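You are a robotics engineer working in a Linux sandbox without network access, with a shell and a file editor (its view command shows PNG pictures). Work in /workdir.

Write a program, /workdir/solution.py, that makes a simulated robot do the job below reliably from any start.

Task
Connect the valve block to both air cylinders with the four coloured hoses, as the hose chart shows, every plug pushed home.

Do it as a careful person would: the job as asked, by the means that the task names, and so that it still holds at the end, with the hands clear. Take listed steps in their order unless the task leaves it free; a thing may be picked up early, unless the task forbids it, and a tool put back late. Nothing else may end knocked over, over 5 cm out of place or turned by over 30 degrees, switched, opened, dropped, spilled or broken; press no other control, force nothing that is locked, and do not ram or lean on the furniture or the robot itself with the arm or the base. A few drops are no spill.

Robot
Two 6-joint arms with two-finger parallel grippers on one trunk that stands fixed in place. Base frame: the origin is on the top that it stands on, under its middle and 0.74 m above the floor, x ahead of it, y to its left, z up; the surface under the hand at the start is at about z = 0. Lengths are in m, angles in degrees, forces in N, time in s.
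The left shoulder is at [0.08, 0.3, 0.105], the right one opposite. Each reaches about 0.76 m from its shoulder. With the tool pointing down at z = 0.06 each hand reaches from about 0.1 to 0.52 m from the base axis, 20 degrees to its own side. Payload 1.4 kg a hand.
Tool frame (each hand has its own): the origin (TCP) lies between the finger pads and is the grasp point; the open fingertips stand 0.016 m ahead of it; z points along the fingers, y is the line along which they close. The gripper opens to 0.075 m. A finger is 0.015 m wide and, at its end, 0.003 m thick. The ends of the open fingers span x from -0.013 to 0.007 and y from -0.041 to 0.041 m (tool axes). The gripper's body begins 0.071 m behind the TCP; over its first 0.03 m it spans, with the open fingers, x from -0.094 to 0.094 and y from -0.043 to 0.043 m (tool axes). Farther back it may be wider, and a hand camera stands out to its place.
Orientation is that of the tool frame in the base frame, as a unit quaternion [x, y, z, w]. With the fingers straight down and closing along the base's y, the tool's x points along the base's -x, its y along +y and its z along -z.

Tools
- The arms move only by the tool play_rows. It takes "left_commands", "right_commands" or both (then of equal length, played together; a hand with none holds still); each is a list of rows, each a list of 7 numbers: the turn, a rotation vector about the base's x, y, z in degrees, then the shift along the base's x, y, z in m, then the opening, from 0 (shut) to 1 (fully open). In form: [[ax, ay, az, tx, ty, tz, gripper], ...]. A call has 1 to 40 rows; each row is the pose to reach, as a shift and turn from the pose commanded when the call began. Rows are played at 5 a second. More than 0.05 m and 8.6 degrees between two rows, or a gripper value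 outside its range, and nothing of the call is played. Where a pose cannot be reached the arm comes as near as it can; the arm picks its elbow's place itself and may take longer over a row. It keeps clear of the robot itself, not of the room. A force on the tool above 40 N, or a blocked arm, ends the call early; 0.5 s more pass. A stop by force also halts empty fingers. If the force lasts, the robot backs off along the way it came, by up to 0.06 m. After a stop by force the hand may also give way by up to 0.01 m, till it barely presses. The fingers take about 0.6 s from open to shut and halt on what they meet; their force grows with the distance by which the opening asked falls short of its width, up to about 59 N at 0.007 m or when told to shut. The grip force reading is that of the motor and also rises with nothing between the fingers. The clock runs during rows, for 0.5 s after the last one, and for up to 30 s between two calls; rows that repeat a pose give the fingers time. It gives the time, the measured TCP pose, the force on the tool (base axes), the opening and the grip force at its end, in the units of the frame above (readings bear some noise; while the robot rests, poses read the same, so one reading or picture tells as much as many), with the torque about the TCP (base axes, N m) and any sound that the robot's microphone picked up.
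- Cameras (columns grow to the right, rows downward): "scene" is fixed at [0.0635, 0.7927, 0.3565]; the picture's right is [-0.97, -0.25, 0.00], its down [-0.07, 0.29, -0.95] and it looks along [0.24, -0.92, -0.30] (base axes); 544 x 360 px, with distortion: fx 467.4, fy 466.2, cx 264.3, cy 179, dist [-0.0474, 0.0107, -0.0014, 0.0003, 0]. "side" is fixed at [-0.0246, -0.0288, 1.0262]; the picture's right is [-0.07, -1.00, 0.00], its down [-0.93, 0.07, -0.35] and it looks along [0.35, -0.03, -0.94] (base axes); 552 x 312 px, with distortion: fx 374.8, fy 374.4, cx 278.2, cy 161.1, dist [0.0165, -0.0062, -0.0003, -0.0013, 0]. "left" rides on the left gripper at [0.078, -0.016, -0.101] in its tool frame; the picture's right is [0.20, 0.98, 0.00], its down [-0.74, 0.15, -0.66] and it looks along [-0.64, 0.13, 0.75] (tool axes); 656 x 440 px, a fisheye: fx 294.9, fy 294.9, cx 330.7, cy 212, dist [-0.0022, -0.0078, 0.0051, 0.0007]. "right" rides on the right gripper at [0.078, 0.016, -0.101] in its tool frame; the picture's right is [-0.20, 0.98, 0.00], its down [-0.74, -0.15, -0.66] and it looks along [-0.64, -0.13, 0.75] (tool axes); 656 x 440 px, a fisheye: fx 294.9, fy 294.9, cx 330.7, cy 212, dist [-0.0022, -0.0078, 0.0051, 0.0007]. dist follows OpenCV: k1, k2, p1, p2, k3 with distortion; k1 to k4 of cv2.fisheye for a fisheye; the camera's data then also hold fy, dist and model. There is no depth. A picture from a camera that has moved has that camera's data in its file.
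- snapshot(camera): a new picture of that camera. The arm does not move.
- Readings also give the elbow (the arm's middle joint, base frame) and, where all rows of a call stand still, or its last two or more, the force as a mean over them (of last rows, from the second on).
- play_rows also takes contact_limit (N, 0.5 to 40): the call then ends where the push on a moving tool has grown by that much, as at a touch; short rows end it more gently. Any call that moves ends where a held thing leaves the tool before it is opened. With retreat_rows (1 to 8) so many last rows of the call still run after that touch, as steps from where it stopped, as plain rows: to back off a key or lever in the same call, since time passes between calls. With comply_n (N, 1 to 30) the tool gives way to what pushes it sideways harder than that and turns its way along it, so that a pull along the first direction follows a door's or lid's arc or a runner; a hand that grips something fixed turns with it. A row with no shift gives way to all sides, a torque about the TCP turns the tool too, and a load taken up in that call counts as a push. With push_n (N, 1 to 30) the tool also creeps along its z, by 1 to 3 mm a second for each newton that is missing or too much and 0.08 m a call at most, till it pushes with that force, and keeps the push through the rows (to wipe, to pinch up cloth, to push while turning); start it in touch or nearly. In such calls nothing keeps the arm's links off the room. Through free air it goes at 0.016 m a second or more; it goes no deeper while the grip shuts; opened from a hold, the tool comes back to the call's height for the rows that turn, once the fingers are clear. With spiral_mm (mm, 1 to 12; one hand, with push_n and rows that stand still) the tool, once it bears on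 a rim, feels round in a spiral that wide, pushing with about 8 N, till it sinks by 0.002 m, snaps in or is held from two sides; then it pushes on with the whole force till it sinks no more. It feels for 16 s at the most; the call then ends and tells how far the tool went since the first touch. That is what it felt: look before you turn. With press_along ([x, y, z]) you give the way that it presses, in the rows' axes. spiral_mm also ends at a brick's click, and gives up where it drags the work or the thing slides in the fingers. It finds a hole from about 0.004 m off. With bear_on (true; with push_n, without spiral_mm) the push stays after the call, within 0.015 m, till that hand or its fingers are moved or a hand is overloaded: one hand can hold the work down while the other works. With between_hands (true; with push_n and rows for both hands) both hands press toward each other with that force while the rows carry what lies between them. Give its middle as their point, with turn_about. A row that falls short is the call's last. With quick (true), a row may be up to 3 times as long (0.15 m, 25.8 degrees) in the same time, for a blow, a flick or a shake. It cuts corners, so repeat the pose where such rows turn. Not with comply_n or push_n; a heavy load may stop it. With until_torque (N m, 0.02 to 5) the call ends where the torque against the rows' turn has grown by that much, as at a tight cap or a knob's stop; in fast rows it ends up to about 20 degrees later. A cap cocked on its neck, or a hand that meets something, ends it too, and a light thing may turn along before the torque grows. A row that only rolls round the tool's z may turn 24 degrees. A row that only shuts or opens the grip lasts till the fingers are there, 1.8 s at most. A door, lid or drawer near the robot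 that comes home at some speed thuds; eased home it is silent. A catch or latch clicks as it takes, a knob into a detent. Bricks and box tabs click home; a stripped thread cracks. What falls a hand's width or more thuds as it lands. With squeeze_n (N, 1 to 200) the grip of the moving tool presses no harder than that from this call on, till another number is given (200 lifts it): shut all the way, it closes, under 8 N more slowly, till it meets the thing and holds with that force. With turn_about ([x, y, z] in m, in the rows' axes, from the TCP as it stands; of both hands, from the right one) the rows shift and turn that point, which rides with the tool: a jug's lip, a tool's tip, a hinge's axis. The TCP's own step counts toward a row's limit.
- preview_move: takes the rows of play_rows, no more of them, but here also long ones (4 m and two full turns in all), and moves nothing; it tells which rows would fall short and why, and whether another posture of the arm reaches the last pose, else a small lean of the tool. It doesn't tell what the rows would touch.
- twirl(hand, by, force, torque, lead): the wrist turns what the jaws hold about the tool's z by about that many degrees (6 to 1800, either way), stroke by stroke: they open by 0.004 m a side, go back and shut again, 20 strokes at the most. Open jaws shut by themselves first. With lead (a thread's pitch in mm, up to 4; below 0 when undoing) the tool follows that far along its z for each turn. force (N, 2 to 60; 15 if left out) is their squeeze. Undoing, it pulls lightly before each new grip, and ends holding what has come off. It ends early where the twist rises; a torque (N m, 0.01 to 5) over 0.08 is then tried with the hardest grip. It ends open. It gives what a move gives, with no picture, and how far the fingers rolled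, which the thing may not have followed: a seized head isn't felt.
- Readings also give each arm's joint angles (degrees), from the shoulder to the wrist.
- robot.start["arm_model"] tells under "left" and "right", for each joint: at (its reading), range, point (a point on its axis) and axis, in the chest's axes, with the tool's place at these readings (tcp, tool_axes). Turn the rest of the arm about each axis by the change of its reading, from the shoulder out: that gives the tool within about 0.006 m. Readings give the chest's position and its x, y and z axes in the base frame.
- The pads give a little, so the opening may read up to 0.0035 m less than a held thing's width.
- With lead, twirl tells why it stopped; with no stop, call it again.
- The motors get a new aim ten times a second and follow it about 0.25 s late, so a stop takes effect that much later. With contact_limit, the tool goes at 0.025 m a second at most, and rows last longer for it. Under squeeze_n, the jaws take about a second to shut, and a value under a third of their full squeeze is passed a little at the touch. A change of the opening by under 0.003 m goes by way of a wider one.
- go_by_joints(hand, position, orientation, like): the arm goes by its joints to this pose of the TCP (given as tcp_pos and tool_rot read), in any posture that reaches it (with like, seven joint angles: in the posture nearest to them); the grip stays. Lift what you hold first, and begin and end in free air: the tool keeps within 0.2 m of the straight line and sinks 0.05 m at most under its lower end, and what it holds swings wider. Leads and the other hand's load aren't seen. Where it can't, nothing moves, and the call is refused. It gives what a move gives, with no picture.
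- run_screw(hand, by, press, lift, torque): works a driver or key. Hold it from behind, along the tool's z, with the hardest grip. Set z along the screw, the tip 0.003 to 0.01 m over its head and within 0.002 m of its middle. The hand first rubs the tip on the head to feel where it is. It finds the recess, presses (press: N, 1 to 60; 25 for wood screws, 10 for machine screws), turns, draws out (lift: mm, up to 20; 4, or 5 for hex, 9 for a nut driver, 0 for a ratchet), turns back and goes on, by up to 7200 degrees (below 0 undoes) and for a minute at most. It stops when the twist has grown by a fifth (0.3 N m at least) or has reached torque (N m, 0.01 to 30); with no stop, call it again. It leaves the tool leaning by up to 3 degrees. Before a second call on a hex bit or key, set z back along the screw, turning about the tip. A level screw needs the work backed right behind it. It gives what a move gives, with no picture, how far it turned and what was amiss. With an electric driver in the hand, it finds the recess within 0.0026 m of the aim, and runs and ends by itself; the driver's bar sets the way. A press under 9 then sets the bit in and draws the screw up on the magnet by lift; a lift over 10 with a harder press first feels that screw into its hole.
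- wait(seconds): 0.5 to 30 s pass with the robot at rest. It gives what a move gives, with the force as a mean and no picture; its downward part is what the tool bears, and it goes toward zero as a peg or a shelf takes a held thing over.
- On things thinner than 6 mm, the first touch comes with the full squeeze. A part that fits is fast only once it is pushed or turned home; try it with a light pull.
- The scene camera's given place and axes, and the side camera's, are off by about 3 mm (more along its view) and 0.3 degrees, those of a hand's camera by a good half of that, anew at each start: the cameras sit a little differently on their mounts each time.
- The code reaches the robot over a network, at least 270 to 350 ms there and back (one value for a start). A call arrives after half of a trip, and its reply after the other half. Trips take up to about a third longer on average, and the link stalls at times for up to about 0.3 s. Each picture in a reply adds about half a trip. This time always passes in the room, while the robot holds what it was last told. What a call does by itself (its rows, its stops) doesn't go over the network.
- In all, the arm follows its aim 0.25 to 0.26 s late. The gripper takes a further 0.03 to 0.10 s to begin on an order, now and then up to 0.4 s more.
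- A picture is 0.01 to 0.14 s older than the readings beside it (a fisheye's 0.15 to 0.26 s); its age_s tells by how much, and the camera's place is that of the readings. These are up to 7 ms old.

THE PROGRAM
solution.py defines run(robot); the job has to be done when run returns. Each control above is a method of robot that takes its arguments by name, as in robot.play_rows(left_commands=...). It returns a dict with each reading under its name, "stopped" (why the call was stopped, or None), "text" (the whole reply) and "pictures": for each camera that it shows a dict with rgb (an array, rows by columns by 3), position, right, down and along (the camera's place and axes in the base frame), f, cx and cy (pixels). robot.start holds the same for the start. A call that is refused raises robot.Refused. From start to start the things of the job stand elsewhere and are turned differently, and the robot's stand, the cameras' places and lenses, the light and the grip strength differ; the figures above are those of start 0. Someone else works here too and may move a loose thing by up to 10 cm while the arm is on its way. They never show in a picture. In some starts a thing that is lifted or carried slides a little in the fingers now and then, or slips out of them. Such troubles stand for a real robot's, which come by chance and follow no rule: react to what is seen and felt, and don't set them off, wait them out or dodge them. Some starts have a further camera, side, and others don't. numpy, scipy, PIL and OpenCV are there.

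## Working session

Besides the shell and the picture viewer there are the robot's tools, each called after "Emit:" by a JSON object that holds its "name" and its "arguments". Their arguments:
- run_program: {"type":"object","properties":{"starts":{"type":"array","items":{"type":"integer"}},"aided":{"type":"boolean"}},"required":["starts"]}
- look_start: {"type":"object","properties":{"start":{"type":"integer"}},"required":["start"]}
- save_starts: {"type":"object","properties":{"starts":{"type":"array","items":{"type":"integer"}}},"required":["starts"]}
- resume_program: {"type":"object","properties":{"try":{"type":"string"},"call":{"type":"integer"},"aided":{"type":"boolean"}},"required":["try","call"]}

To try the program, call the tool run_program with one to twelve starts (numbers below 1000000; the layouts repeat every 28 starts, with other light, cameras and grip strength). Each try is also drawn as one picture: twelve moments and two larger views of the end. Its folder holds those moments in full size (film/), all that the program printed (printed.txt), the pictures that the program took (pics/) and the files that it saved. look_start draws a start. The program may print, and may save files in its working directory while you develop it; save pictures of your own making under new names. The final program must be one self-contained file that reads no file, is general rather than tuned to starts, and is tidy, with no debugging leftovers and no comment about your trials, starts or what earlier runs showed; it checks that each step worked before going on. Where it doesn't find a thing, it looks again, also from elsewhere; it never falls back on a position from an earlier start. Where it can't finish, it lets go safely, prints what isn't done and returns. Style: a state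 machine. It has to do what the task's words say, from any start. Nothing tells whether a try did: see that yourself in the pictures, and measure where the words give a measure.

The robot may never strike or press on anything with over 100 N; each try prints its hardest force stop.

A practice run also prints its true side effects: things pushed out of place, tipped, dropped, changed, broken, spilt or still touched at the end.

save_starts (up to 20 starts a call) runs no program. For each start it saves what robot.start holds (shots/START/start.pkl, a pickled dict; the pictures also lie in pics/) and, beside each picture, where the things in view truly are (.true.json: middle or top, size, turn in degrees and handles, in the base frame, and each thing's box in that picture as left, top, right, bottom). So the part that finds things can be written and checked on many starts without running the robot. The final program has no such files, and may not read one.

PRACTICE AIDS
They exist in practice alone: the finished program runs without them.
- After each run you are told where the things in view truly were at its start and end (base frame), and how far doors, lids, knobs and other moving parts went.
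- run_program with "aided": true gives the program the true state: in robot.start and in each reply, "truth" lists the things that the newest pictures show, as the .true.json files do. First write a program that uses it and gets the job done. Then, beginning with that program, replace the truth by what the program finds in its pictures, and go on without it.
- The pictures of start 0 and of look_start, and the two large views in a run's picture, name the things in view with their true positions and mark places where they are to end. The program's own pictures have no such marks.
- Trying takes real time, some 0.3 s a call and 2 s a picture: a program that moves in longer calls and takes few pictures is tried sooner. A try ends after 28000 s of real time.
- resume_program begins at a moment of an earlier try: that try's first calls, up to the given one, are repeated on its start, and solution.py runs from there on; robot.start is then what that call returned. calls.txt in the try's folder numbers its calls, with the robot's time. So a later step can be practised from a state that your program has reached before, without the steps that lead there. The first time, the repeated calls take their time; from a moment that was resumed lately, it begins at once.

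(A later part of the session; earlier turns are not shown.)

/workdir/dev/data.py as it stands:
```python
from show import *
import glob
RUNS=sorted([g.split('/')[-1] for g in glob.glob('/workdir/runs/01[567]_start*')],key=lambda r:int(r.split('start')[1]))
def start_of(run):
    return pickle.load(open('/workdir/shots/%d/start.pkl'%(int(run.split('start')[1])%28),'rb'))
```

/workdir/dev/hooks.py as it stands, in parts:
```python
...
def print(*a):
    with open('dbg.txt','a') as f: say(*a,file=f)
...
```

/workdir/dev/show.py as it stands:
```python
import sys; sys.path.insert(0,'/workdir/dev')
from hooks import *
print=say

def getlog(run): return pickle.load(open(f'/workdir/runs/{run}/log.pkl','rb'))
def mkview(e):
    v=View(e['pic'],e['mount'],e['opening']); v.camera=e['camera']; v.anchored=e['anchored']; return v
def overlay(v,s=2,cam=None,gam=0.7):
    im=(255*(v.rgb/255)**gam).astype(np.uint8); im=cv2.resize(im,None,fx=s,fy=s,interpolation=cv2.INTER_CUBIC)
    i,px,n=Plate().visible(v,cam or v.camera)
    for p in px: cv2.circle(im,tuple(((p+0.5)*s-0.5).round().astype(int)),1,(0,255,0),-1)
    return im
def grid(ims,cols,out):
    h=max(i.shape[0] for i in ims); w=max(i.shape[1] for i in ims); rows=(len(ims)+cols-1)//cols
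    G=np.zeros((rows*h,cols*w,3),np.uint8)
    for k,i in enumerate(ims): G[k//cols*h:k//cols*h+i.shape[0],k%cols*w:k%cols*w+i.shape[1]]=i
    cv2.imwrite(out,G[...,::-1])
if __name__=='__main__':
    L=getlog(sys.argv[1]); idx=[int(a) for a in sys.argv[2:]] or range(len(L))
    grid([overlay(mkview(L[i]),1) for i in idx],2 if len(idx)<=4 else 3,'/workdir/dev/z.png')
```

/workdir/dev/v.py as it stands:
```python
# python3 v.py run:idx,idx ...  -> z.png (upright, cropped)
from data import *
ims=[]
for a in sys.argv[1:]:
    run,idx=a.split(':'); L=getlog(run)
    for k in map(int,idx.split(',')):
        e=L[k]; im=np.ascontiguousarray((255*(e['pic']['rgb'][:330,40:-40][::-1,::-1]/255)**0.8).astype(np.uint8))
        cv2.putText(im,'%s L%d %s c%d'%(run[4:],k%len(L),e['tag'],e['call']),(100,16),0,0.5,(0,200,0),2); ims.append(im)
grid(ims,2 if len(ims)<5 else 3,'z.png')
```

```bash
cd /workdir; cat src/g_job.py
```

```text
# ---------------------------------------------------------------- the job

class State(Enum):
    FIND_PLATE = auto()
    READ_CHART = auto()
    PLAN = auto()
    TRACE_HOSE = auto()
    HOVER = auto()
    GRASP = auto()
    LIFT = auto()
    LAY_DOWN = auto()
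    ALIGN = auto()
    ENTER = auto()
    PUSH_HOME = auto()
    BACK_OUT = auto()
    LET_GO = auto()
    CHECK_PORT = auto()
    GRASP_AT_PORT = auto()
    INSPECT = auto()
    FINISH = auto()


class Lost(Exception):
    """The plug has left the fingers, or the arm was held back."""


class Job:
    # Poses of the left hand in the base frame, mirrored for the right: place, yaw and lean.
    PARK = ((0.22, 0.36, 0.19), 0, 18)
    PLATE_LOOKS = (((0.22, 0.12, 0.17), -10, 14), ((0.2, 0.2, 0.18), -35, 18), ((0.2, 0.05, 0.18), -20, 18))
    TABLE_LOOKS = (((0.2, 0.24, 0.17), -10, 7), ((0.22, 0.07, 0.17), -25, 8))
    CLOSE_LOOKS = (((0.3, 0.3, 0.14), -30, 5), ((0.28, 0.0, 0.13), -35, 12), ((0.17, 0.12, 0.15), 10, -5))
    # Poses that face the chart: x, y and yaw.
    CHART_LOOKS = ((-0.05, 0, 0), (-0.07, -0.06, 15), (-0.07, 0.06, -15), (-0.06, -0.12, 30), (-0.12, 0, 0))
    # Poses over a port, from the steepest view down: x, z and lean.
    PORT_LOOKS = ((0.005, 0.11, 3), (-0.005, 0.11, 10), (-0.012, 0.105, 18), (-0.02, 0.09, 24), (-0.03, 0.085, 30))
    # Where the tip is slid to on the port's face, slide by slide: y and z in mm from the middle of the bore.
    AIMS = ((0, -0.4), (0, -0.4), (0, -0.4), (0, 1), (0, -1.8), (1.3, 0), (-1.3, 0), (0, 2.3), (0, -3))
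    # By how much a plug may look short of home, after each further push that it has had.
    SHORTFALLS = (0.0003, 0.0003, 0.0007, 0.0012)
    CARRY_Z, CLEAR_Z, TUG_Z = 0.075, 0.11, 0.16
    MOST_ERRANDS, MOST_ROUNDS, MOST_TRIES = 50, 90, 3

    def __init__(self, robot):
        self.robot = robot
        self.plate = Plate()
        self.calibration = Calibration()
        self.arms = {side: Arm(robot, side, self.calibration) for side in SIDES}
        self.arm = self.arms["right"]
        self.survey = Survey(self.calibration)
        self.planner = Planner(self)
        self.plate_found = False
        self.chart = {}
        self.plugged = {}
        self.home = set()
        self.regrasps = []
        self.unchecked = set(PORT_Y)
        self.errand = None
        self.errands, self.rounds = 0, 0
        self.held = None

    def run(self):
        """Each state is the method of that name, which does its step, checks it and names the next state."""
        state = State.FIND_PLATE
        while state is not State.FINISH:
            try:
                state = getattr(self, state.name.lower())()
            except (Lost, OutOfReach):
                self.planner.failures += [self.errand] if self.errand else []
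                state = State.LET_GO
        self.finish()

    # What is known.

    def free_ports(self, colour):
        return sorted((port for port in self.chart[colour] if port not in self.plugged), key=lambda p: -PORT_Y[p])

    def loose_plugs(self, colour=None):
        return [plug for each in ([colour] if colour else self.chart)
                for plug in self.survey.best_plugs(each, len(self.free_ports(each)))]

    def all_plugs_known(self):
        return sum(plug.score > 0.5 for plug in self.loose_plugs()) + len(self.plugged) == len(PORT_Y)

    def both_arms(self):
        """The arm at work, then the parked one."""
        return sorted(self.arms.values(), key=lambda arm: arm is not self.arm)

    def note(self, *things):
        pass

    # Looking.

    def anchor(self, view, learn=True):
        """Works out the camera's pose from the plate in the picture, else from the arm's readings."""
        camera, _, covariance = self.calibration.predict(self.arm)
        loaded = np.diag([1 * DEG] * 3 + [0.003] * 3) ** 2 * (not learn)
        fit = self.plate.locate(view, camera, covariance + loaded, self.plugged)
        view.anchored = fit.share > 0.6 and fit.count > 35
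        view.camera = fit.camera if view.anchored else camera
        view.fit, view.prediction = fit, (camera, _, covariance)
        if view.anchored and learn:
            self.calibration.correct(self.arm, fit)
        return view

    def look(self, learn=True):
        return self.anchor(self.arm.snapshot(), learn)

    def look_at_table(self):
        table = Table(self.look(), self.plugged)
        self.survey.add(table)
        return table

    def look_over_table(self, poses):
        for pose in poses:
            self.to_base_pose(*pose)
            self.look_at_table()

    def look_all_over(self, enough):
        """Looks over the table with both hands, from one group of places after another, until that is enough."""
        first, other = self.both_arms()
        for arm, poses in ((first, self.TABLE_LOOKS), (other, self.TABLE_LOOKS),
                           (other, self.CLOSE_LOOKS), (first, self.CLOSE_LOOKS)):
            if not enough():
                self.use(arm)
                self.look_over_table(poses)

    def look_for_plate(self, pose):
        """Seeks the plate all over one picture, and tells whether it is there."""
        self.to_base_pose(*pose, FULL_OPENING)
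        view, read_camera = self.arm.snapshot(), self.arm.read_tool @ self.arm.mount
        fit = self.plate.search(view, read_camera)
        if fit.share < 0.78 or fit.count < 100:
            return False
        if not self.plate_found:
            self.calibration.place_plate(read_camera @ fit.camera.inverse())
            self.plate_found = True
        camera, _, covariance = self.calibration.predict(self.arm)
        fit = self.plate.refine(view, fit.camera, camera, np.linalg.inv(covariance), ())
        if fit.count:
            self.calibration.correct(self.arm, fit)
            view.camera = fit.camera
            self.survey.add(Table(view, self.plugged))
        return fit.count > 0

    def look_at_plug(self):
        """Looks at the plate and the held plug, which may have slid in the fingers."""
        view = self.look()
        share, pose = PlugModel(self.errand.plug.colour, view, self.held).fit((0.1, 8, 0.3), (0.002, 0.0002, 0.002))
        step = pose.step_from(self.held)
        self.note("held", share, step)
        slid = np.linalg.norm(step[:3]) > 2 * DEG or np.linalg.norm(np.cross(step[3:], unit(pose.p))) > 0.0005
        if share > 0.45 and slid:
            self.held = pose
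        return share > 0.45

    def look_at_tip(self):
        """Where the held plug's tip is, from the mouth of its port, while the arm bends under a push."""
        return (self.look(learn=False).camera @ self.held).apply(X * TIP_END) - port_mouth(self.errand.port)

    def squareness(self, arm, tool, port):
        """The angle at which the camera sees a port's axis, up to the one that shows a plug's depth well."""
        return min(np.arccos(unit(port_mouth(port) - (tool @ arm.mount).p)[0]), 50 * DEG)

    def port_looks(self, arm, port):
        """Poses that look at a port, from above it or, at the end of the arm's reach, from aside; the best first."""
        ys = [y for y in PORT_Y[port] + np.array([0, -0.06, 0.06, -0.12, 0.12]) if abs(y) < PORT_Y["A"] + 0.01]
        tools = (Pose(tool_turn(0, lean * DEG), [x, y, z]) for y in ys for x, z, lean in self.PORT_LOOKS)
        return sorted(filter(arm.reaches, tools), key=lambda tool: -self.squareness(arm, tool, port))[:5]

    def port_grasps(self, arm, plug):
        return [grasp for grasp in self.planner.PLUGGING_GRASPS
                if self.planner.can_go(arm, grasp.tool(plug.pose), (), spare=0)]

    def look_at_port(self, port, colour):
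        """How deep a plug of this colour sits in a port, or None if none is seen there."""
        for tool in self.port_looks(self.arm, port):
            self.arm.swing_to(tool, GRASP_OPENING)
            table = self.look_at_table()
            depth = table.depth_in_port(colour, port)
            self.note("port", port, table.stats[0], depth)
            if table.view.anchored and depth is not None:
                return depth
        return None

    # Moving.

    def to_base_pose(self, place, yaw, lean, opening=GRASP_OPENING):
        sign = 1 if self.arm.side == "left" else -1
        goal = Pose(tool_turn(sign * yaw * DEG, lean * DEG), np.multiply(place, [1, sign, 1]))
        self.arm.swing(self.arm.chain.solve(goal, self.arm.chain.home), opening)

    def use(self, arm):
        if arm is not self.arm:
            self.to_base_pose(*self.PARK)
            self.arm = arm

    def tool_for(self, plug_pose):
        """The tool's pose that puts the held plug at this pose."""
        return plug_pose @ (self.arm.mount @ self.held).inverse()

    def held_tip(self):
        """The held plug's tip in the tool's frame."""
        return (self.arm.mount @ self.held).apply(X * TIP_END)

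    def carry(self, *tools, speed=0.1, **options):
        """Moves the held plug, and checks that it is still held and that nothing holds it back."""
        self.arm.move(*tools, speed=speed, **options)
        self.check_grip()
        if np.linalg.norm(self.arm.tool.p - tools[-1].p) > 0.015:
            self.note("held back", self.arm.tool.p - tools[-1].p)
            raise Lost

    def ferry(self, goal):
        """Carries the held plug across in short stages, so that a caught hose is noticed early."""
        start = self.arm.tool.at_height(max(goal.p[2], self.CARRY_Z))
        step = goal.step_from(start)
        count = int(np.linalg.norm(step[3:]) / 0.09) + 1
        self.arm.route([start, goal], 0.1)
        for k in range(count):
            self.carry(*[start] * (k == 0), start.moved(step * (k + 1) / count))

    def push(self, tool, forces, **options):
        """Pushes the held plug along its way into the port with these forces, one a row."""
        self.arm.press([tool] * len(forces), self.held_tip(), np.outer(forces, X), **options)
        self.check_grip()

    def slide(self, shift):
        """Slides the tip over the port's face by this much and a little more, with a light push."""
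        start, way, shares = self.arm.tool, unit(shift), np.linspace(0.1, 1, 10)
        self.arm.press([start.shifted((shift + 0.0015 * way) * share) for share in shares], self.held_tip(),
                       [6 * X + min(2.0, 6.5 * share) * way for share in shares])

    def rock(self, tool, force):
        """Rocks the held plug a little about its tip while pushing, which frees a cocked one."""
        tip = tool.apply(self.held_tip())
        turns = [turn(2 * DEG * axis) for axis in (Z, -Z, Y, -Y, 0 * X) for _ in range(3)]
        tools = [Pose(R @ tool.R, tip + R @ (tool.p - tip)) for R in turns]
        self.arm.press(tools, self.held_tip(), [force * X] * len(tools))

    def check_grip(self):
        if self.arm.stopped or (self.arm.opening < 0.011 and not self.errand.grasp.on_hose):
            self.note("slipped", self.arm.opening)
            raise Lost

    def shut_on(self, plug):
        """Shuts the fingers on a plug and checks that they hold it."""
        arm, grasp = self.arm, self.errand.grasp
        self.survey.age(plug.colour)
        self.unchecked = set(PORT_Y)
        arm.snapped = False
        arm.grip(0.0)
        self.note("grip", arm.opening)
        if not (EMPTY_OPENING < arm.opening < 0.004 if grasp.on_hose else 0.012 < arm.opening < 0.0152):
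            raise Lost
        view, across = self.look(), arm.tool.R[:, 1]
        centre = plug.place - (plug.place - arm.tool.p) @ across * across + Z * 0.001
        yaw = np.arctan2(-across[0], across[1]) + np.pi * grasp.reverse
        self.held = view.camera.inverse() @ plug_pose(centre, yaw)
        if self.errand.port:
            model = PlugModel(plug.colour, view, self.held)
            share, self.held = model.fit((0.1, 3, 1), (0.004, 0.001, 0.0007))
            free_share, free_pose = model.fit((0.1, 6, 1), (0.01, 0.0005, 0.01), np.linspace(-0.015, 0.015, 7))
            if free_share > share + 0.1:
                self.note("free fit", share, free_share, free_pose.step_from(self.held))
                share, self.held = free_share, free_pose
            colour = float(Table(view, ()).sleeve_colour(plug.colour, self.held))
            self.note("colour", colour)
            self.note("first fit", share, (arm.mount @ self.held).p, float(np.degrees((view.camera @ self.held).R[2, 0])) / 1000)
            if colour < 0.4:
                raise Lost

    # The states.

    def find_plate(self):
        """Has each arm find the plate, from several places if need be, and look over its side of the table."""
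        for arm in self.arms.values():
            self.use(arm)
            if any(self.look_for_plate(pose) for pose in self.PLATE_LOOKS):
                self.look_over_table(self.TABLE_LOOKS)
        return State.READ_CHART if self.plate_found else State.FINISH

    def read_chart(self):
        for x, y, yaw in self.CHART_LOOKS:
            tool = Pose(tool_turn(yaw * DEG, 57 * DEG), [x, y, 0.2])
            arm = next((arm for arm in self.both_arms() if arm.reaches(tool)), None)
            if arm:
                self.use(arm)
                arm.swing_to(tool, FULL_OPENING)
                self.chart = read_hose_chart(self.look())
                self.note("chart", self.chart)
            if self.chart:
                return State.PLAN
        return State.FINISH

    def plan(self):
        """Looks over the table, from more places while plugs are missing, and picks the next errand."""
        self.errand = None
        self.rounds += 1
        if self.rounds > self.MOST_ROUNDS:
            return State.FINISH
        if not self.chart:
            return State.FIND_PLATE
        if len(self.plugged) == len(PORT_Y) or self.errands == self.MOST_ERRANDS:
            return State.INSPECT
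        self.errands += 1
        self.look_all_over(self.all_plugs_known)
        self.errand = self.planner.choose()
        return State.HOVER if self.errand else State.TRACE_HOSE if self.planner.current else State.INSPECT

    def trace_hose(self):
        """Finds a bit to tug at on a hose whose plug can't be taken, with views from all around."""
        if self.all_plugs_known():
            self.look_all_over(lambda: False)
        self.errand = self.planner.tugging()
        return State.HOVER if self.errand else State.PLAN

    def hover(self):
        """Looks at the plug from two places just above it: it may have been moved, or rest on other hoses."""
        errand, seen = self.errand, []
        self.use(errand.arm)
        above = over(errand.grasp.tool(errand.plug.pose))
        aside = 0.045 * above.R[:, 1] * np.sign(above.R[:, 1] @ (self.arm.tool.p - above.p) + 1e-9)
        for tool in filter(self.arm.reaches, (above.shifted(aside), above, above.shifted(-aside))):
            self.arm.swing_to(tool, WIDE_OPENING)
            seen += errand.plug.found_among(self.look_at_table().plugs)
            if len(seen) == 2 and not errand.grasp.tug:
                break
        if errand.grasp.tug:
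            seen = errand.plug.found_among(self.survey.hose_bits(errand.plug.colour))
        if not seen:
            self.note("hover", None)
            self.survey.forget(errand.plug)
            raise Lost
        plug = seen[1].raised(seen[0]) if len(seen) == 2 else seen[0]
        self.note("hover", (plug.place, plug.yaw / DEG, plug.score), len(seen), seen[0].place - seen[-1].place)
        if plug.covered > errand.plug.covered:
            errand.plug.covered = True
            self.note("changed", plug.covered)
            raise Lost
        if not self.planner.can_go(self.arm, errand.grasp.tool(plug.pose), self.plugged, spare=0):
            raise OutOfReach
        errand.plug = plug
        return State.GRASP

    def grasp(self):
        """Comes down shut and opens right over the plug, so that no other hose gets between the fingers."""
        arm, grasp, plug = self.arm, self.errand.grasp, self.errand.plug
        tool = grasp.tool(plug.pose)
        above = tool.shifted(Z * 0.021)
        arm.move(over(tool), opening=0.0)
        arm.move(above)
        arm.grip(GRASP_OPENING)
        self.look()
        arm.settle(above, np.array([0.002, 0.002, 0.004]), 2)
        arm.move(tool.shifted(-Z * 0.0015), speed=0.04, free=False)
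        self.note("down", arm.tool.p - tool.p)
        if arm.tool.p[2] - tool.p[2] > 0.0065:
            raise Lost
        self.shut_on(plug)
        return State.LIFT

    def lift(self):
        """Draws the plug back from under whatever lies over its tip, and lifts it."""
        plug, tool = self.errand.plug, self.arm.tool
        back = -0.02 * plug.pose.R[:, 0]
        back[0] -= max(0.03 * self.errand.grasp.tug, plug.pose.apply(X * TIP_END)[0] + back[0] + 0.012)
        if not self.arm.reaches(tool.shifted(back)):
            back *= 0
        self.carry(tool.shifted(back + Z * 0.005), tool.shifted(back).at_height(self.CARRY_Z), free=False)
        return State.ALIGN if self.errand.port else State.LAY_DOWN

    def lay_down(self):
        errand = self.errand
        if errand.spot is None:
            spots = self.planner.plug_spots(errand.plug, errand.port)
            errand.spot = self.planner.laying(self.arm, errand.plug, errand.grasp, spots)[1]
            if errand.spot is None:
                raise OutOfReach
            self.carry(self.arm.tool.shifted(-X * 0.015), speed=0.05, free=False)
        self.planner.used_spots.append((errand.plug.colour, errand.spot.p))
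        tool = errand.grasp.tool(errand.spot)
        high = tool.shifted(X * 0.07).at_height(self.TUG_Z)
        if errand.grasp.tug and self.arm.reaches(self.arm.tool.at_height(self.TUG_Z), high):
            self.ferry(high)
            self.carry(tool.at_height(self.CARRY_Z))
        else:
            self.ferry(tool.at_height(self.CARRY_Z))
        self.arm.move(tool.shifted(Z * 0.001), speed=0.06, free=False)
        return State.LET_GO

    def align(self):
        port = self.errand.port
        self.ferry(self.tool_for(in_port(port, -0.02).shifted(Z * 0.028)))
        seen = self.look_at_plug()
        home = self.tool_for(in_port(port, HOME_DEPTH))
        if not seen or not self.planner.can_go(self.arm, home, self.plugged, spare=0):
            self.note("bad hold", seen)
            return State.LAY_DOWN
        self.carry(self.tool_for(in_port(port, -0.016)), self.tool_for(in_port(port, -0.01)), speed=0.06)
        self.look_at_plug()
        return State.ENTER

    def enter(self):
        """Feels for the bore with a light push; where the tip meets the rim, it is slid toward the middle."""
        arm = self.arm
        near = self.tool_for(in_port(self.errand.port, -0.004).shifted(-Z * 0.0003))
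        self.carry(near, speed=0.02)
        arm.settle(near, np.array([0.002, 0.0007, 0.0007]))
        arm.move(near.shifted(X * 0.005), speed=0.015, free=False, rest=0)
        self.push(near.shifted(X * 0.006), [1.5, 3, 4.5, 6, 7, 7])
        for aim in self.AIMS:
            tip = self.look_at_tip()
            self.note("tip", tip)
            if np.linalg.norm(tip[1:]) > 0.008 or tip[0] < -0.005:
                break
            if tip[0] > 0.005:
                return State.PUSH_HOME
            self.slide(np.r_[0, np.divide(aim, 1000) - tip[1:]])
            self.push(arm.tool.shifted(X * 0.002), [6, 8, 8])
        return State.BACK_OUT

    def push_home(self):
        """Pushes harder and harder until the plug snaps in, and tries it with a light pull."""
        arm, port, tip = self.arm, self.errand.port, self.held_tip()
        shift = np.clip(arm.tool.apply(tip) - port_mouth(port), -0.002, 0.002) * [0, 1, 1]
        home = self.tool_for(in_port(port, HOME_DEPTH).shifted(shift))
        self.push(home, [8, 10, 12, 14, 14, 14])
        self.note("push", 14, arm.tool.apply(tip)[0], arm.snapped)
        if not arm.snapped and (self.errand.tries or arm.tool.apply(tip)[0] < HOME_DEPTH):
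            self.rock(home, 14)
            self.note("rock", arm.tool.apply(tip)[0], arm.snapped)
        for force in (18, 22):
            if not arm.snapped and arm.tool.apply(tip)[0] > HOME_DEPTH - 0.002:
                self.push(home, [force - 2, force, force])
                self.note("push", force, arm.tool.apply(tip)[0], arm.snapped)
        self.push(home, [14, 10, 6, 2, -2, -5, -7, -7])
        self.note("pull", arm.tool.apply(tip)[0])
        if not arm.snapped and arm.tool.apply(tip)[0] < 0.004:
            return State.BACK_OUT
        self.push(home, [-3, 3, 8, 12, 12, 6, 2, 0])
        return State.LET_GO

    def back_out(self):
        """Takes the tip off the port for a fresh start; after a few of those the plug is taken anew."""
        self.errand.tries += 1
        self.push(self.arm.tool, [4, 1, 0], rest=0)
        self.carry(self.tool_for(in_port(self.errand.port, -0.012)), speed=0.03, free=False)
        return State.ENTER if self.look_at_plug() and self.errand.tries < self.MOST_TRIES else State.LAY_DOWN

    def let_go(self):
        """Opens the fingers, at the port or else low over the table, and takes the hand up."""
        arm, errand = self.arm, self.errand
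        at_port = errand and errand.port and self.held and np.linalg.norm(
            arm.tool.apply(self.held_tip()) - port_mouth(errand.port) - X * HOME_DEPTH) < 0.016
        if arm.aim == 0 and arm.opening > EMPTY_OPENING and arm.tool.p[2] > 0.03 and not at_port:
            back = arm.tool.shifted(-X * max(0.0, arm.tool.p[0] + 0.07))
            with suppress(OutOfReach):
                arm.move(back, back.at_height(0.024), speed=0.06, free=False)
        if arm.aim < GRASP_OPENING:
            tight = at_port or self.planner.collides(arm.tool, self.plugged, opening=WIDE_OPENING)
            arm.grip(GRASP_OPENING if tight else WIDE_OPENING)
        self.held = None
        arm.rise(self.CLEAR_Z)
        return State.CHECK_PORT if at_port else State.PLAN

    def check_port(self):
        """Looks at the port from above: its plug is home, needs another push or isn't there."""
        errand = self.errand
        self.unchecked.discard(errand.port)
        self.home.discard(errand.port)
        self.plugged[errand.port] = errand.plug.colour
        depth = self.look_at_port(errand.port, errand.plug.colour)
        if depth is None:
            del self.plugged[errand.port]
            return State.PLAN
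        pushes = self.regrasps.count(errand.port)
        if depth > HOME_DEPTH - self.SHORTFALLS[pushes]:
            self.home.add(errand.port)
            return State.PLAN
        errand.plug = Plug(errand.plug.colour, in_port(errand.port, depth))
        grasps = self.port_grasps(self.arm, errand.plug)
        if pushes + 1 == len(self.SHORTFALLS) or not grasps:
            return State.PLAN
        self.regrasps.append(errand.port)
        errand.grasp = grasps[pushes % len(grasps)]
        return State.GRASP_AT_PORT

    def grasp_at_port(self):
        arm, errand = self.arm, self.errand
        tool = errand.grasp.tool(errand.plug.pose)
        arm.move(over(tool), tool.shifted(Z * 0.02))
        self.look()
        arm.settle(tool.shifted(Z * 0.02), np.array([0.002, 0.001, 0.004]), 2)
        arm.move(tool, speed=0.04)
        self.shut_on(errand.plug)
        return State.PUSH_HOME

    def inspect(self):
        """When there is nothing more to do, has every port looked at once more."""
        if not self.unchecked:
            return State.FINISH
        port = min(self.unchecked, key=lambda p: abs(PORT_Y[p] - self.arm.tool.p[1]))
        colour = next(colour for colour, ports in self.chart.items() if port in ports)
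        plug = Plug(colour, in_port(port, HOME_DEPTH))
        self.use(max(self.both_arms(), key=lambda arm: len(self.port_grasps(arm, plug))))
        self.errand = Errand(self.arm, plug, Grasp(22), port)
        return State.CHECK_PORT

    def finish(self):
        with suppress(OutOfReach):
            self.to_base_pose(*self.PARK)
        for colour, ports in self.chart.items():
            for port in sorted(set(ports) - self.home):
                print(f"Not done: the {colour} hose is not home in port {port}.")


def run(robot):
    Job(robot).run()
```

```bash
cd /workdir; cat dev/final.py; cat src/e_arm.py; sed -n 160,180p runs/039_start2107/calls.txt | cut -c1-300
```

```text
import re,ast
s=open('/workdir/dev/sol.py').read()
s=s.replace('''    def note(self, *things):
        pass

''','')
lines=[l for l in s.split('\n') if not re.match(r'\s*(self\.note\(|view\.fit, view\.prediction|self\.stats =)',l)]
s='\n'.join(lines)
ast.parse(s)
open('/workdir/dev/final_solution.py','w').write(s)
# crude lint
tree=ast.parse(s)
defs=[n.name for n in ast.walk(tree) if isinstance(n,(ast.FunctionDef,ast.ClassDef))]
for n in ast.walk(tree):
    if isinstance(n,(ast.Import,ast.ImportFrom)): defs+=[a.asname or a.name for a in n.names]
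    if isinstance(n,ast.Name) and isinstance(n.ctx,ast.Store): defs.append(n.id)
    if isinstance(n,ast.Attribute) and isinstance(n.ctx,ast.Store): defs.append(n.attr)
    if isinstance(n,ast.arg): defs.append(n.arg)
loads={n.id for n in ast.walk(tree) if isinstance(n,ast.Name) and isinstance(n.ctx,ast.Load)}|{n.attr for n in ast.walk(tree) if isinstance(n,ast.Attribute) and isinstance(n.ctx,ast.Load)}
print('unused',sorted(set(defs)-loads))
for f in ast.walk(tree):
    if isinstance(f,ast.FunctionDef):
        st={n.id for n in ast.walk(f) if isinstance(n,ast.Name) and isinstance(n.ctx,ast.Store)}|{a.arg for a in f.args.args}
        ld={n.id for n in ast.walk(f) if isinstance(n,ast.Name) and isinstance(n.ctx,ast.Load)}
        if st-ld-{'_','self'}: print('local',f.name,st-ld-{'_','self'})
print(len(lines),'lines; long:',[(i+1,len(l)) for i,l in enumerate(lines) if len(l)>120])


# ---------------------------------------------------------------- arms

class Calibration:
    """Kalman filter over the plate's place and the errors of each arm's joints and hand."""

    PARTS = ("offset", "slack", "sag", "play", "hand")
    PLAY = np.array([0.08, 0.1, 0.12, 0.25, 0.2, 0.2]) * DEG

    def __init__(self):
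        mean, spread = np.zeros((2, len(self.PARTS), 6))
        mean[1:3] = np.radians([[-0.08, 0, 0, 0, 0, 0], [0, -2, -1, -1.5, 0, 0]])
        spread[:3] = np.radians([[0.8, 0.6, 0.5, 3, 3, 3], [0.08] + [0.12] * 5, [0, 1.3, 1.5, 4, 4, 0]])
        spread[3:] = self.PLAY, [0.2 * DEG] * 3 + [0.001] * 3
        self.state = np.r_[np.zeros(4), mean.ravel(), mean.ravel()]
        self.covariance = np.diag(np.r_[0.04, 0.04, 0.003, 6 * DEG, spread.ravel(), spread.ravel()] ** 2)

    def part(self, side, name):
        first = 4 + 6 * (len(self.PARTS) * SIDES.index(side) + self.PARTS.index(name))
        return slice(first, first + 6)

    def plate(self, state=None):
        state = self.state if state is None else state
        return Pose(turn(Z * state[3]), state[:3])

    def place_plate(self, pose):
        self.state[:4] = *pose.p[:2], 0.0, np.arctan2(pose.R[1, 0], pose.R[0, 0])

    def joint_error(self, arm, q, state=None):
        state = self.state if state is None else state
        offset, slack, sag, play = (state[self.part(arm.side, name)] for name in self.PARTS[:4])
        return offset + slack * arm.way + sag * arm.chain.torques(q, Z, -0.12 * Z) + play

    def hand(self, arm, state=None):
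        state = self.state if state is None else state
        return IDENTITY.moved(state[self.part(arm.side, "hand")])

    def tool(self, arm, q, state=None):
        true_q = q + self.joint_error(arm, q, state)
        return self.plate(state).inverse() @ arm.chain.forward(true_q)[0] @ self.hand(arm, state)

    def predict(self, arm):
        """The camera's pose, its slopes against the state, and its covariance."""
        camera = arm.tool @ arm.mount
        G = np.zeros((6, len(self.state)))
        for k in np.r_[:4, self.part(arm.side, "offset").start:self.part(arm.side, "hand").stop]:
            state = self.state.copy()
            state[k] += 1e-5
            G[:, k] = (self.tool(arm, arm.q, state) @ arm.mount).step_from(camera) / 1e-5
        noise = np.diag([0.05 * DEG] * 3 + [0.0002] * 3) ** 2
        return camera, G, G @ self.covariance @ G.T + noise

    def correct(self, arm, fit):
        before = self.state.copy()
        for _ in range(2):
            camera, G, covariance = self.predict(arm)
            gain = self.covariance @ G.T @ np.linalg.inv(covariance)
            self.state = before + gain @ (fit.camera.step_from(camera) + G @ (self.state - before))
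        self.covariance -= gain @ (covariance - np.linalg.inv(fit.info)) @ gain.T

    def loosen(self, side, travel):
        """The play that the last picture showed fades as the joints move on."""
        play = self.part(side, "play")
        keep = np.ones(len(self.state))
        keep[play] = np.exp(-np.abs(travel) / (12 * DEG))
        self.state *= keep
        self.covariance *= np.outer(keep, keep)
        self.covariance[play, play] += np.diag((1 - keep[play] ** 2) * self.PLAY ** 2)


class Friction:
    """Per joint, the lead of the command over the joint: bias + band * way of the last motion."""

    MOST_ERROR = 1.3 * DEG

    def __init__(self):
        self.state = np.c_[np.zeros(6), [0.25, 0.75, 0.7, 0.7, 0.6, 0.4]] * DEG
        self.covariance = np.tile(np.diag([0.3 * DEG, 0.3 * DEG]) ** 2, (6, 1, 1))

    def lead(self, way):
        return self.state[:, 0] + self.state[:, 1] * way

    def learn(self, lead, way, moved):
        if np.abs(lead - self.lead(way)).max() > self.MOST_ERROR:
            return
        self.covariance += np.diag([0.05 * DEG, 0.02 * DEG]) ** 2
        for j in np.flatnonzero(moved & (np.abs(way) > 0.99)):
            h = np.array([1.0, way[j]])
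            gain = self.covariance[j] @ h / (h @ self.covariance[j] @ h + (0.06 * DEG) ** 2)
            self.state[j] += gain * (lead[j] - h @ self.state[j])
            self.covariance[j] -= np.outer(gain, h @ self.covariance[j])


class OutOfReach(Exception):
    """The arm can't get to a pose."""


def eased(count):
    """Shares of a way, one a row, that start and end slowly."""
    shares = np.arange(1, count + 1) / count
    return shares ** 2 * (3 - 2 * shares)


class Arm:
    def __init__(self, robot, side, calibration):
        self.robot, self.side, self.calibration = robot, side, calibration
        self.chain = Chain(robot.start, side)
        self.q, self.stopped, self.snapped = self.chain.home, False, False
        self.read(robot.start)
        picture = robot.start["pictures"][side]
        self.mount = measured_mount(View(picture, self.read_tool.inverse() @ camera_pose(picture), self.opening))
        self.command, self.adrift = self.read_tool, False
        self.aim = self.opening
        self.way = np.zeros(6)
        self.friction = Friction()

    def read(self, reply):
        turned = Rotation.from_quat(reply[self.side + "_tool_rot"]).as_matrix()
        self.read_tool = Pose(turned, reply[self.side + "_tcp_pos"])
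        seed = np.radians(reply[self.side + "_joint angles"])[self.chain.used]
        q = self.chain.solve(self.read_tool, seed)
        self.q = seed if q is None else q
        self.opening = reply[self.side + "_gripper_width"]
        self.snapped |= "snap" in reply.get("text", "")
        self.reply = reply

    @property
    def tool(self):
        return self.calibration.tool(self, self.q)

    def joints(self, tool, seed=None):
        """The joint readings that put the tool at this pose of the plate's frame, or None."""
        goal = self.calibration.plate() @ tool @ self.calibration.hand(self).inverse()
        q = self.chain.solve(goal, self.q if seed is None else seed)
        if q is None:
            return None
        return q - self.calibration.joint_error(self, q - self.calibration.joint_error(self, q))

    def clearance(self, q):
        """By how much the fingers and the camera keep their distance from the robot's own feet."""
        points = self.chain.forward(q)[0].apply([[0, 0, 0], [0.094, 0, -0.085]])
        if points[1, 2] > 0.2:
            return np.inf
        return (np.linalg.norm(points[:, None, :2] - FEET, axis=-1).min(1) - [0.15, 0.085]).min()

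    def reaches(self, *tools, spare=0):
        """Whether the arm gets to these poses; plans ask for room to spare."""
        solutions = (self.joints(tool, self.chain.home) for tool in tools)
        return all(self.chain.margin(q) > (4 + 4 * spare) * DEG and self.clearance(q) > 0.006 + 0.007 * spare
                   for q in solutions)

    def line(self, goal, speed, start=None, seed=None):
        """Joint readings, one a row, that ease the tool along a straight line at this top speed."""
        start = start or self.tool
        step = goal.step_from(start)
        length = max(np.linalg.norm(step[3:]), 0.2 * np.linalg.norm(step[:3]))
        count = int(np.ceil(1.5 * length / (0.2 * speed))) + 1
        path, q = [], self.q if seed is None else seed
        for share in eased(count):
            q = self.joints(start.moved(step * share), q)
            if self.chain.margin(q) < 2 * DEG:
                raise OutOfReach
            path.append(q)
        return path

    def play(self, path, opening=None, push=None, rest=1, free=True, **options):
        """Takes the joints through these readings, leading each one by its friction."""
        if opening is not None:
            self.aim = opening
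        before, last, poses = self.q, self.q, [self.command]
        for k, q in enumerate(path):
            self.way = np.clip(self.way + (q - last) / (0.03 * DEG), -1, 1)
            commanded = q + self.friction.lead(self.way) + (0 if push is None else push[k])
            commanded = np.clip(commanded, *(self.chain.range + [DEG, -DEG]).T)
            step = self.chain.forward(commanded)[0].step_from(poses[-1])
            count = 1 + int(max(np.linalg.norm(step[:3]) / (8.4 * DEG), np.linalg.norm(step[3:]) / 0.049))
            poses += [poses[-1].moved(step * (n + 1) / count) for n in range(count)]
            last = q
        poses = poses[1:] + poses[-1:] * rest
        while poses:
            part, poses = poses[:40], poses[40:]
            steps = [pose.step_from(self.command) for pose in part]
            rows = [[*np.degrees(s[:3]).tolist(), *s[3:].tolist(), min(1.0, self.aim / FULL_OPENING)] for s in steps]
            try:
                self.read(self.robot.play_rows(**{self.side + "_commands": rows}, **options))
            except self.robot.Refused:
                self.stopped = True
                break
            self.command = part[-1]
            self.stopped = bool(self.reply["stopped"]) or "out of reach" in self.reply["text"]
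            if self.stopped:
                self.command, self.adrift = self.read_tool, True
                break
        self.calibration.loosen(self.side, self.q - before)
        if path and free and not (self.stopped or self.adrift):
            self.friction.learn(commanded - self.q, self.way, np.abs(self.q - before) > 0.08 * DEG)

    def swing(self, goal, opening=None):
        """Goes to these joint readings in an arch through free air.

        A stop leaves the commanded pose known only roughly; where a free swing ends tells it again.
        """
        if self.chain.margin(goal) < 2 * DEG:
            raise OutOfReach
        distance = np.linalg.norm(self.chain.forward(goal)[0].p - self.read_tool.p)
        count = int(max(distance, 0.25 * np.abs(goal - self.q).max()) / 0.016) + 3
        arch = -np.eye(6)[1] * min(0.4 * distance, 5 * DEG)
        self.play([self.q + (goal - self.q) * s + arch * 4 * s * (1 - s) for s in eased(count)], opening)
        if self.stopped:
            raise OutOfReach
        miss = self.read_tool.step_from(self.chain.forward(goal)[0])
        if self.adrift or np.linalg.norm(miss[:3]) > 2 * DEG or np.linalg.norm(miss[3:]) > 0.012:
            self.command, self.adrift = self.chain.forward(self.q + self.friction.lead(self.way))[0], False

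    def swing_to(self, tool, opening):
        self.swing(self.joints(tool, self.chain.home), opening)

    def rise(self, z):
        """Takes the hand straight up to this height, or else by the shoulder alone."""
        if self.tool.p[2] > z - 0.01:
            return
        try:
            self.move(self.tool.shifted(-X * 0.005).at_height(z), free=False)
        except OutOfReach:
            step = np.eye(6)[1] * (z - self.tool.p[2]) / self.chain.forward(self.q)[1][5, 1]
            self.play([self.q + step * share for share in eased(8)], free=False)

    def route(self, goals, speed):
        path, start = [], self.tool
        for goal in goals:
            path += self.line(goal, speed, start, path[-1] if path else None)
            start = goal
        return path

    def move(self, *goals, speed=0.1, **options):
        self.play(self.route(goals, speed), **options)

    def settle(self, goal, tolerance, tries=3):
        """Steps toward a near pose until the tool is there to within a tolerance for each axis."""
        for _ in range(tries):
            if (np.abs(self.tool.p - goal.p) < tolerance).all():
                break
            self.move(goal, speed=0.03)

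    def press(self, tools, point, forces, **options):
        """Aims at poses while the soft joints are wound up to exert forces at a point, one of each a row."""
        path, to_base = [self.joints(tool) for tool in tools], self.calibration.plate().R
        if any(q is None for q in path):
            raise OutOfReach
        leads = [self.chain.torques(q, to_base @ force, point) / STIFFNESS for q, force in zip(path, forces)]
        self.play(path, push=leads, free=False, comply_n=30, **options)

    def grip(self, opening):
        self.play([], opening, rest=4)

    def snapshot(self):
        picture = self.robot.snapshot(camera=self.side)["pictures"][self.side]
        return View(picture, self.mount, self.opening)
160 351.8 s play_rows
161 352.1 s snapshot
162 363.4 s play_rows
163 367.3 s play_rows
164 367.6 s snapshot
165 371.0 s play_rows
166 371.3 s snapshot
167 373.7 s play_rows
168 375.7 s play_rows
169 377.6 s play_rows
170 377.9 s snapshot
171 380.5 s play_rows
172 381.6 s play_rows
173 383.4 s play_rows
174 386.1 s play_rows
175 389.5 s play_rows
176 389.9 s snapshot
177 394.6 s play_rows
178 394.9 s snapshot
179 404.5 s play_rows
180 404.9 s snapshot
```

```bash
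cd /workdir/dev; python3 v.py 039_start2107:47,48,49,50; ls ../runs/039_start2107
```

```text
calls.txt
dbg.txt
film
film.png
log.pkl
pics
printed.txt
solution.py
```

View /workdir/dev/z.png

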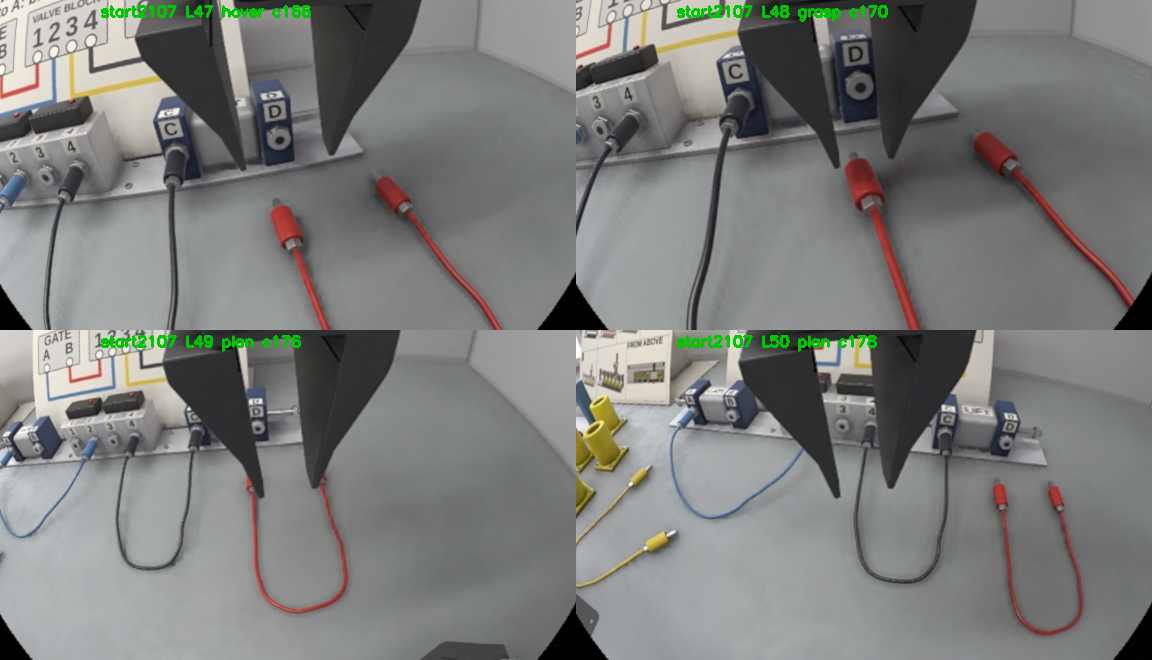

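```bash
cd /workdir; grep -n "172\|grip 21" runs/039_start2107/dbg.txt | cut -c1-900 | head; grep -n -B8 -A8 "EXC grasp" runs/039_start2107/dbg.txt | cut -c1-500 | head -40
```

```text
72:    look 33 l 172 0.91 [ 0.  -0.1 -0.1] [ 0.2 -0.1 -0.1]
114:   ## 172 381.6 stopped in row 1 (right hand): the force on the tool passed its limit at 40 N (the readings are from after the stop); the commanded pose is now the measured one ['stopped in row 1 (right hand): the force on the tool passed its limit at 40 N (the readings are from after the stop); the commanded pose is now the measured one']
115:   grip 21.1mm
214:    look 91 l 172 0.77 [-0.1 -0.   0.2] [ 0.1 -0.  -0. ]
108-DO right red(-58,-215,-1|0.85) 22/6/0 -> ([-110.0, -250.0], 0) call 161 look 46 t 352 cpu 5.4
109-    look 46 r 104 0.77 [-0.  -0.1  0. ] [ 0.3 -0.1  0.1]
110-    look 47 r 179 0.81 [ 0. -0. -0.] [ 0.1  0.1 -0. ]
111-   hover ([-57.8, -214.2, 7.5] 0.83 0.90) 2 [-0.0, 0.4, 0.0]
112-    look 48 r 147 0.84 [-0.1  0.   0. ] [ 0.  -0.2 -0.1]
113-   down [-0.9, 0.1, -0.4]
114-   ## 172 381.6 stopped in row 1 (right hand): the force on the tool passed its limit at 40 N (the readings are from after the stop); the commanded pose is now the measured one ['stopped in row 1 (right hand): the force on the tool passed its limit at 40 N (the readings are from after the stop); the commanded pose is now the measured one']
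115-   grip 21.1mm
116:  EXC grasp Lost
117-  RESYNC True [ 0.3 -0.4  0.1 -0.4  0.1  0.7]
118-    look 49 r 204 0.87 [ 0.  -0.2 -0. ] [ 0.2  0.1 -0.1]
119-    look 50 r 201 0.93 [-0.1  0.1 -0. ] [-0.2  0.1 -0. ]
120-PLUGS C42A red(-57,-215,-2|0.84) red(-52,-294,0|0.86) yel(-118,264,-15|0.99) yel(-197,159,-39|0.92) {} {'red': [3.5, 19.2], 'yellow': [1.7, 8.6, 8.7]}
121-DO right red(-57,-215,-2|0.84) 10/-8/0 -> ([-120.0, -240.0], 0) call 178 look 51 t 395 cpu 4.8
122-    look 51 r 120 0.84 [ 0. -0. -0.] [ 0.3  0.1 -0.4]
123-    look 52 r 177 0.86 [ 0. -0. -0.] [0.1 0.1 0.3]
124-   hover ([-58.6, -215.7, 7.5] -0.07 1.00) 2 [-3.3, 0.1, 0.0]
```

```bash
cd /workdir; cat dev/wrapper.py | head -120; cat runs/039_start2107/printed.txt | tail -5 | cut -c1-400; grep -l "passed its limit" runs/03[5-9]*/dbg.txt; grep -h "passed its limit" runs/03[0-9]*/dbg.txt | cut -c1-120
```

```text
import sys; sys.path.insert(0,'/workdir/dev')
from hooks import *
def run(robot):
    robot=Spy(robot); job=Job(robot)
    try: job.run()
    finally: save(); say(''.join(sorted(job.home)),job.errands)
1234ABCD 18
runs/039_start2107/dbg.txt
   ## 172 381.6 stopped in row 1 (right hand): the force on the tool passed its limit at 40 N (the readings are from aft
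```

```bash
cd /workdir/dev; cat hooks.py; python3 - <<'E'
import pickle,numpy as np
import sys
from data import *
L=getlog('039_start2107')
print(type(L),len(L), L[48].keys())
E
```

```text
import pickle, time, numpy as np, sol
from sol import *
np.set_printoptions(suppress=True,linewidth=220)
LOG=[]
import builtins
say=builtins.print
def print(*a):
    with open('dbg.txt','a') as f: say(*a,file=f)
class Spy:
    def __init__(s,robot): s.r=robot; s.start=robot.start; s.Refused=robot.Refused; s.truth=robot.start.get('truth'); s.n=0; s.pic=None
    def __getattr__(s,k):
        f=getattr(s.r,k)
        def g(**kw):
            r=f(**kw); s.n+=1
            if r.get('truth'): s.truth=r['truth']
            if k=='snapshot': s.pic=r['pictures'][kw['camera']]
            else:
                extra=[l for l in r['text'].split('\n') if 'joints allow' not in l and 'stops so far' not in l and 'heard: snap' not in l and not any(l.startswith(k) for k in ('t:','left_','right_','chest','head pan'))]
                if extra or r['stopped']: print('   ##',s.n,r['t'],r['stopped'],extra)
            return r
        return g
def mm(v): return (np.asarray(v)*1000).round(1)
def dg(v): return np.degrees(v).round(2)
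_anchor=Job.anchor
def anchor(s,view,*a,**k):
    arm=s.arm; _anchor(s,view,*a,**k); d=view.fit.camera.step_from(view.prediction[0])
    big=np.linalg.norm(d[3:])>0.002 or not view.anchored
    print('    look' if not big else '  LOOK',len(LOG),arm.side[0],view.fit.count,round(view.fit.share,2),dg(d[:3]).round(1),mm(d[3:]))
    LOG.append(dict(side=arm.side,pic=s.robot.pic,mount=view.mount,opening=view.opening,camera=view.camera,anchored=view.anchored,q=arm.q.copy(),truth=s.robot.truth,plate=s.calibration.plate(),tool=arm.tool,call=s.robot.n,tag=getattr(s,'tag',None),held=s.held,plugged=dict(s.plugged),colour=s.errand and s.errand.plug.colour))
    return view
Job.anchor=anchor
def fmt(x):
    if isinstance(x,np.ndarray): return str(mm(x).tolist()) if len(x)!=6 else str(dg(x[:3]).round(1).tolist()+mm(x[3:]).tolist())
    if isinstance(x,(float,np.floating)): return '%.1fmm'%(x*1000) if abs(x)<0.05 else '%.2f'%x
    if isinstance(x,tuple): return '('+' '.join(map(fmt,x))+')'
    return str(x)
Job.note=lambda s,*t: print('  ',*map(fmt,t))
def pl(p): return '%s(%d,%d,%d|%.2f)'%(p.colour[:3]+'*'*bool(p.covered),p.place[0]*1e3,p.place[1]*1e3,p.yaw/DEG,p.score)
_choose=Planner.choose
def choose(s):
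    s.last_costs={}; t=time.process_time(); e=_choose(s); j=s.job
    print('PLUGS',''.join(j.plugged),*map(pl,j.loose_plugs()),{k:round(v,1) for k,v in s.survey.crossings.items() if v>0.2},s.last_costs)
    if e: print('DO',e.arm.side,pl(e.plug),'%d/%d/%d'%(e.grasp.lean,e.grasp.back*1e3,e.grasp.reverse),'->',e.port or (mm(e.spot.p[:2]).tolist(),round(yaw_of(e.spot)/DEG)),'call',j.robot.n,'look',len(LOG),'t',round(j.arm.reply['t']),'cpu',round(time.process_time()-t,1))
    return e
Planner.choose=choose
_tugging=Planner.tugging
def tugging(s):
    t=time.process_time(); e=_tugging(s); j=s.job
    if e: print('DO TUG',e.arm.side,pl(e.plug),'z%d'%(e.plug.place[2]*1e3),'%d'%e.grasp.lean,'->',(mm(e.spot.p[:2]).tolist(),round(yaw_of(e.spot)/DEG)),'call',j.robot.n,'look',len(LOG),'t',round(j.arm.reply['t']),'cpu',round(time.process_time()-t,1))
    else: print('DO TUG none',s.current)
    return e
Planner.tugging=tugging
_options=Planner.options
def options(s,order):
    o=_options(s,order); s.last_costs=getattr(s,'last_costs',{}); s.last_costs[order[0]]=sorted(round(float(c),1) for c,e in o if e)
    return o
Planner.options=options
for _st in State:
    def _wrap(f,name):
        def g(s):
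            s.tag=name
            if name=='plan' and getattr(s,'ck',None): checkpoint(s,'%s_%d'%(s.ck,s.robot.n))
            try: return f(s)
            except (Lost,OutOfReach) as e: print('  EXC',name,type(e).__name__); raise
        return g
    setattr(Job,_st.name.lower(),_wrap(getattr(Job,_st.name.lower()),_st.name.lower()))
def save(): pickle.dump(LOG,open('log.pkl','wb'))
def checkpoint(job,name,**extra):
    r=job.robot; job.robot=None
    for a in job.arms.values(): a.robot=None
    pickle.dump((job,r.n,r.truth,extra),open('/workdir/dev/ck_%s.pkl'%name,'wb')); job.robot=r
    for a in job.arms.values(): a.robot=r
    print('CHECKPOINT',name,'call',r.n)
def restore(robot,name):
    job,n,truth,extra=pickle.load(open('/workdir/dev/ck_%s.pkl'%name,'rb')); job.robot=robot; robot.n=n; robot.truth=truth
    for a in job.arms.values(): a.robot=robot
    return job,extra
def true_plugs(job,colour=None):
    P=job.calibration.plate(); yaw=job.calibration.state[3]
    return [(t['name'].split()[0],P.local(np.array(t['centre'])),wrap(np.radians(t['yaw']+90)-yaw),t['tilt']) for t in job.robot.truth if 'plug' in t['name'] and (colour is None or t['name'].startswith(colour))]
_swing=Arm.swing
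def swing(s,goal,opening=None):
    was=s.adrift; _swing(s,goal,opening)
    miss=s.read_tool.step_from(s.chain.forward(goal)[0])
    if was or np.linalg.norm(miss[:3])>2*DEG or np.linalg.norm(miss[3:])>0.012: print('  RESYNC',was,dg(s.q-goal).round(1))
Arm.swing=swing
<class 'list'> 146 dict_keys(['side', 'pic', 'mount', 'opening', 'camera', 'anchored', 'q', 'truth', 'plate', 'tool', 'call', 'tag', 'held', 'plugged', 'colour'])
```

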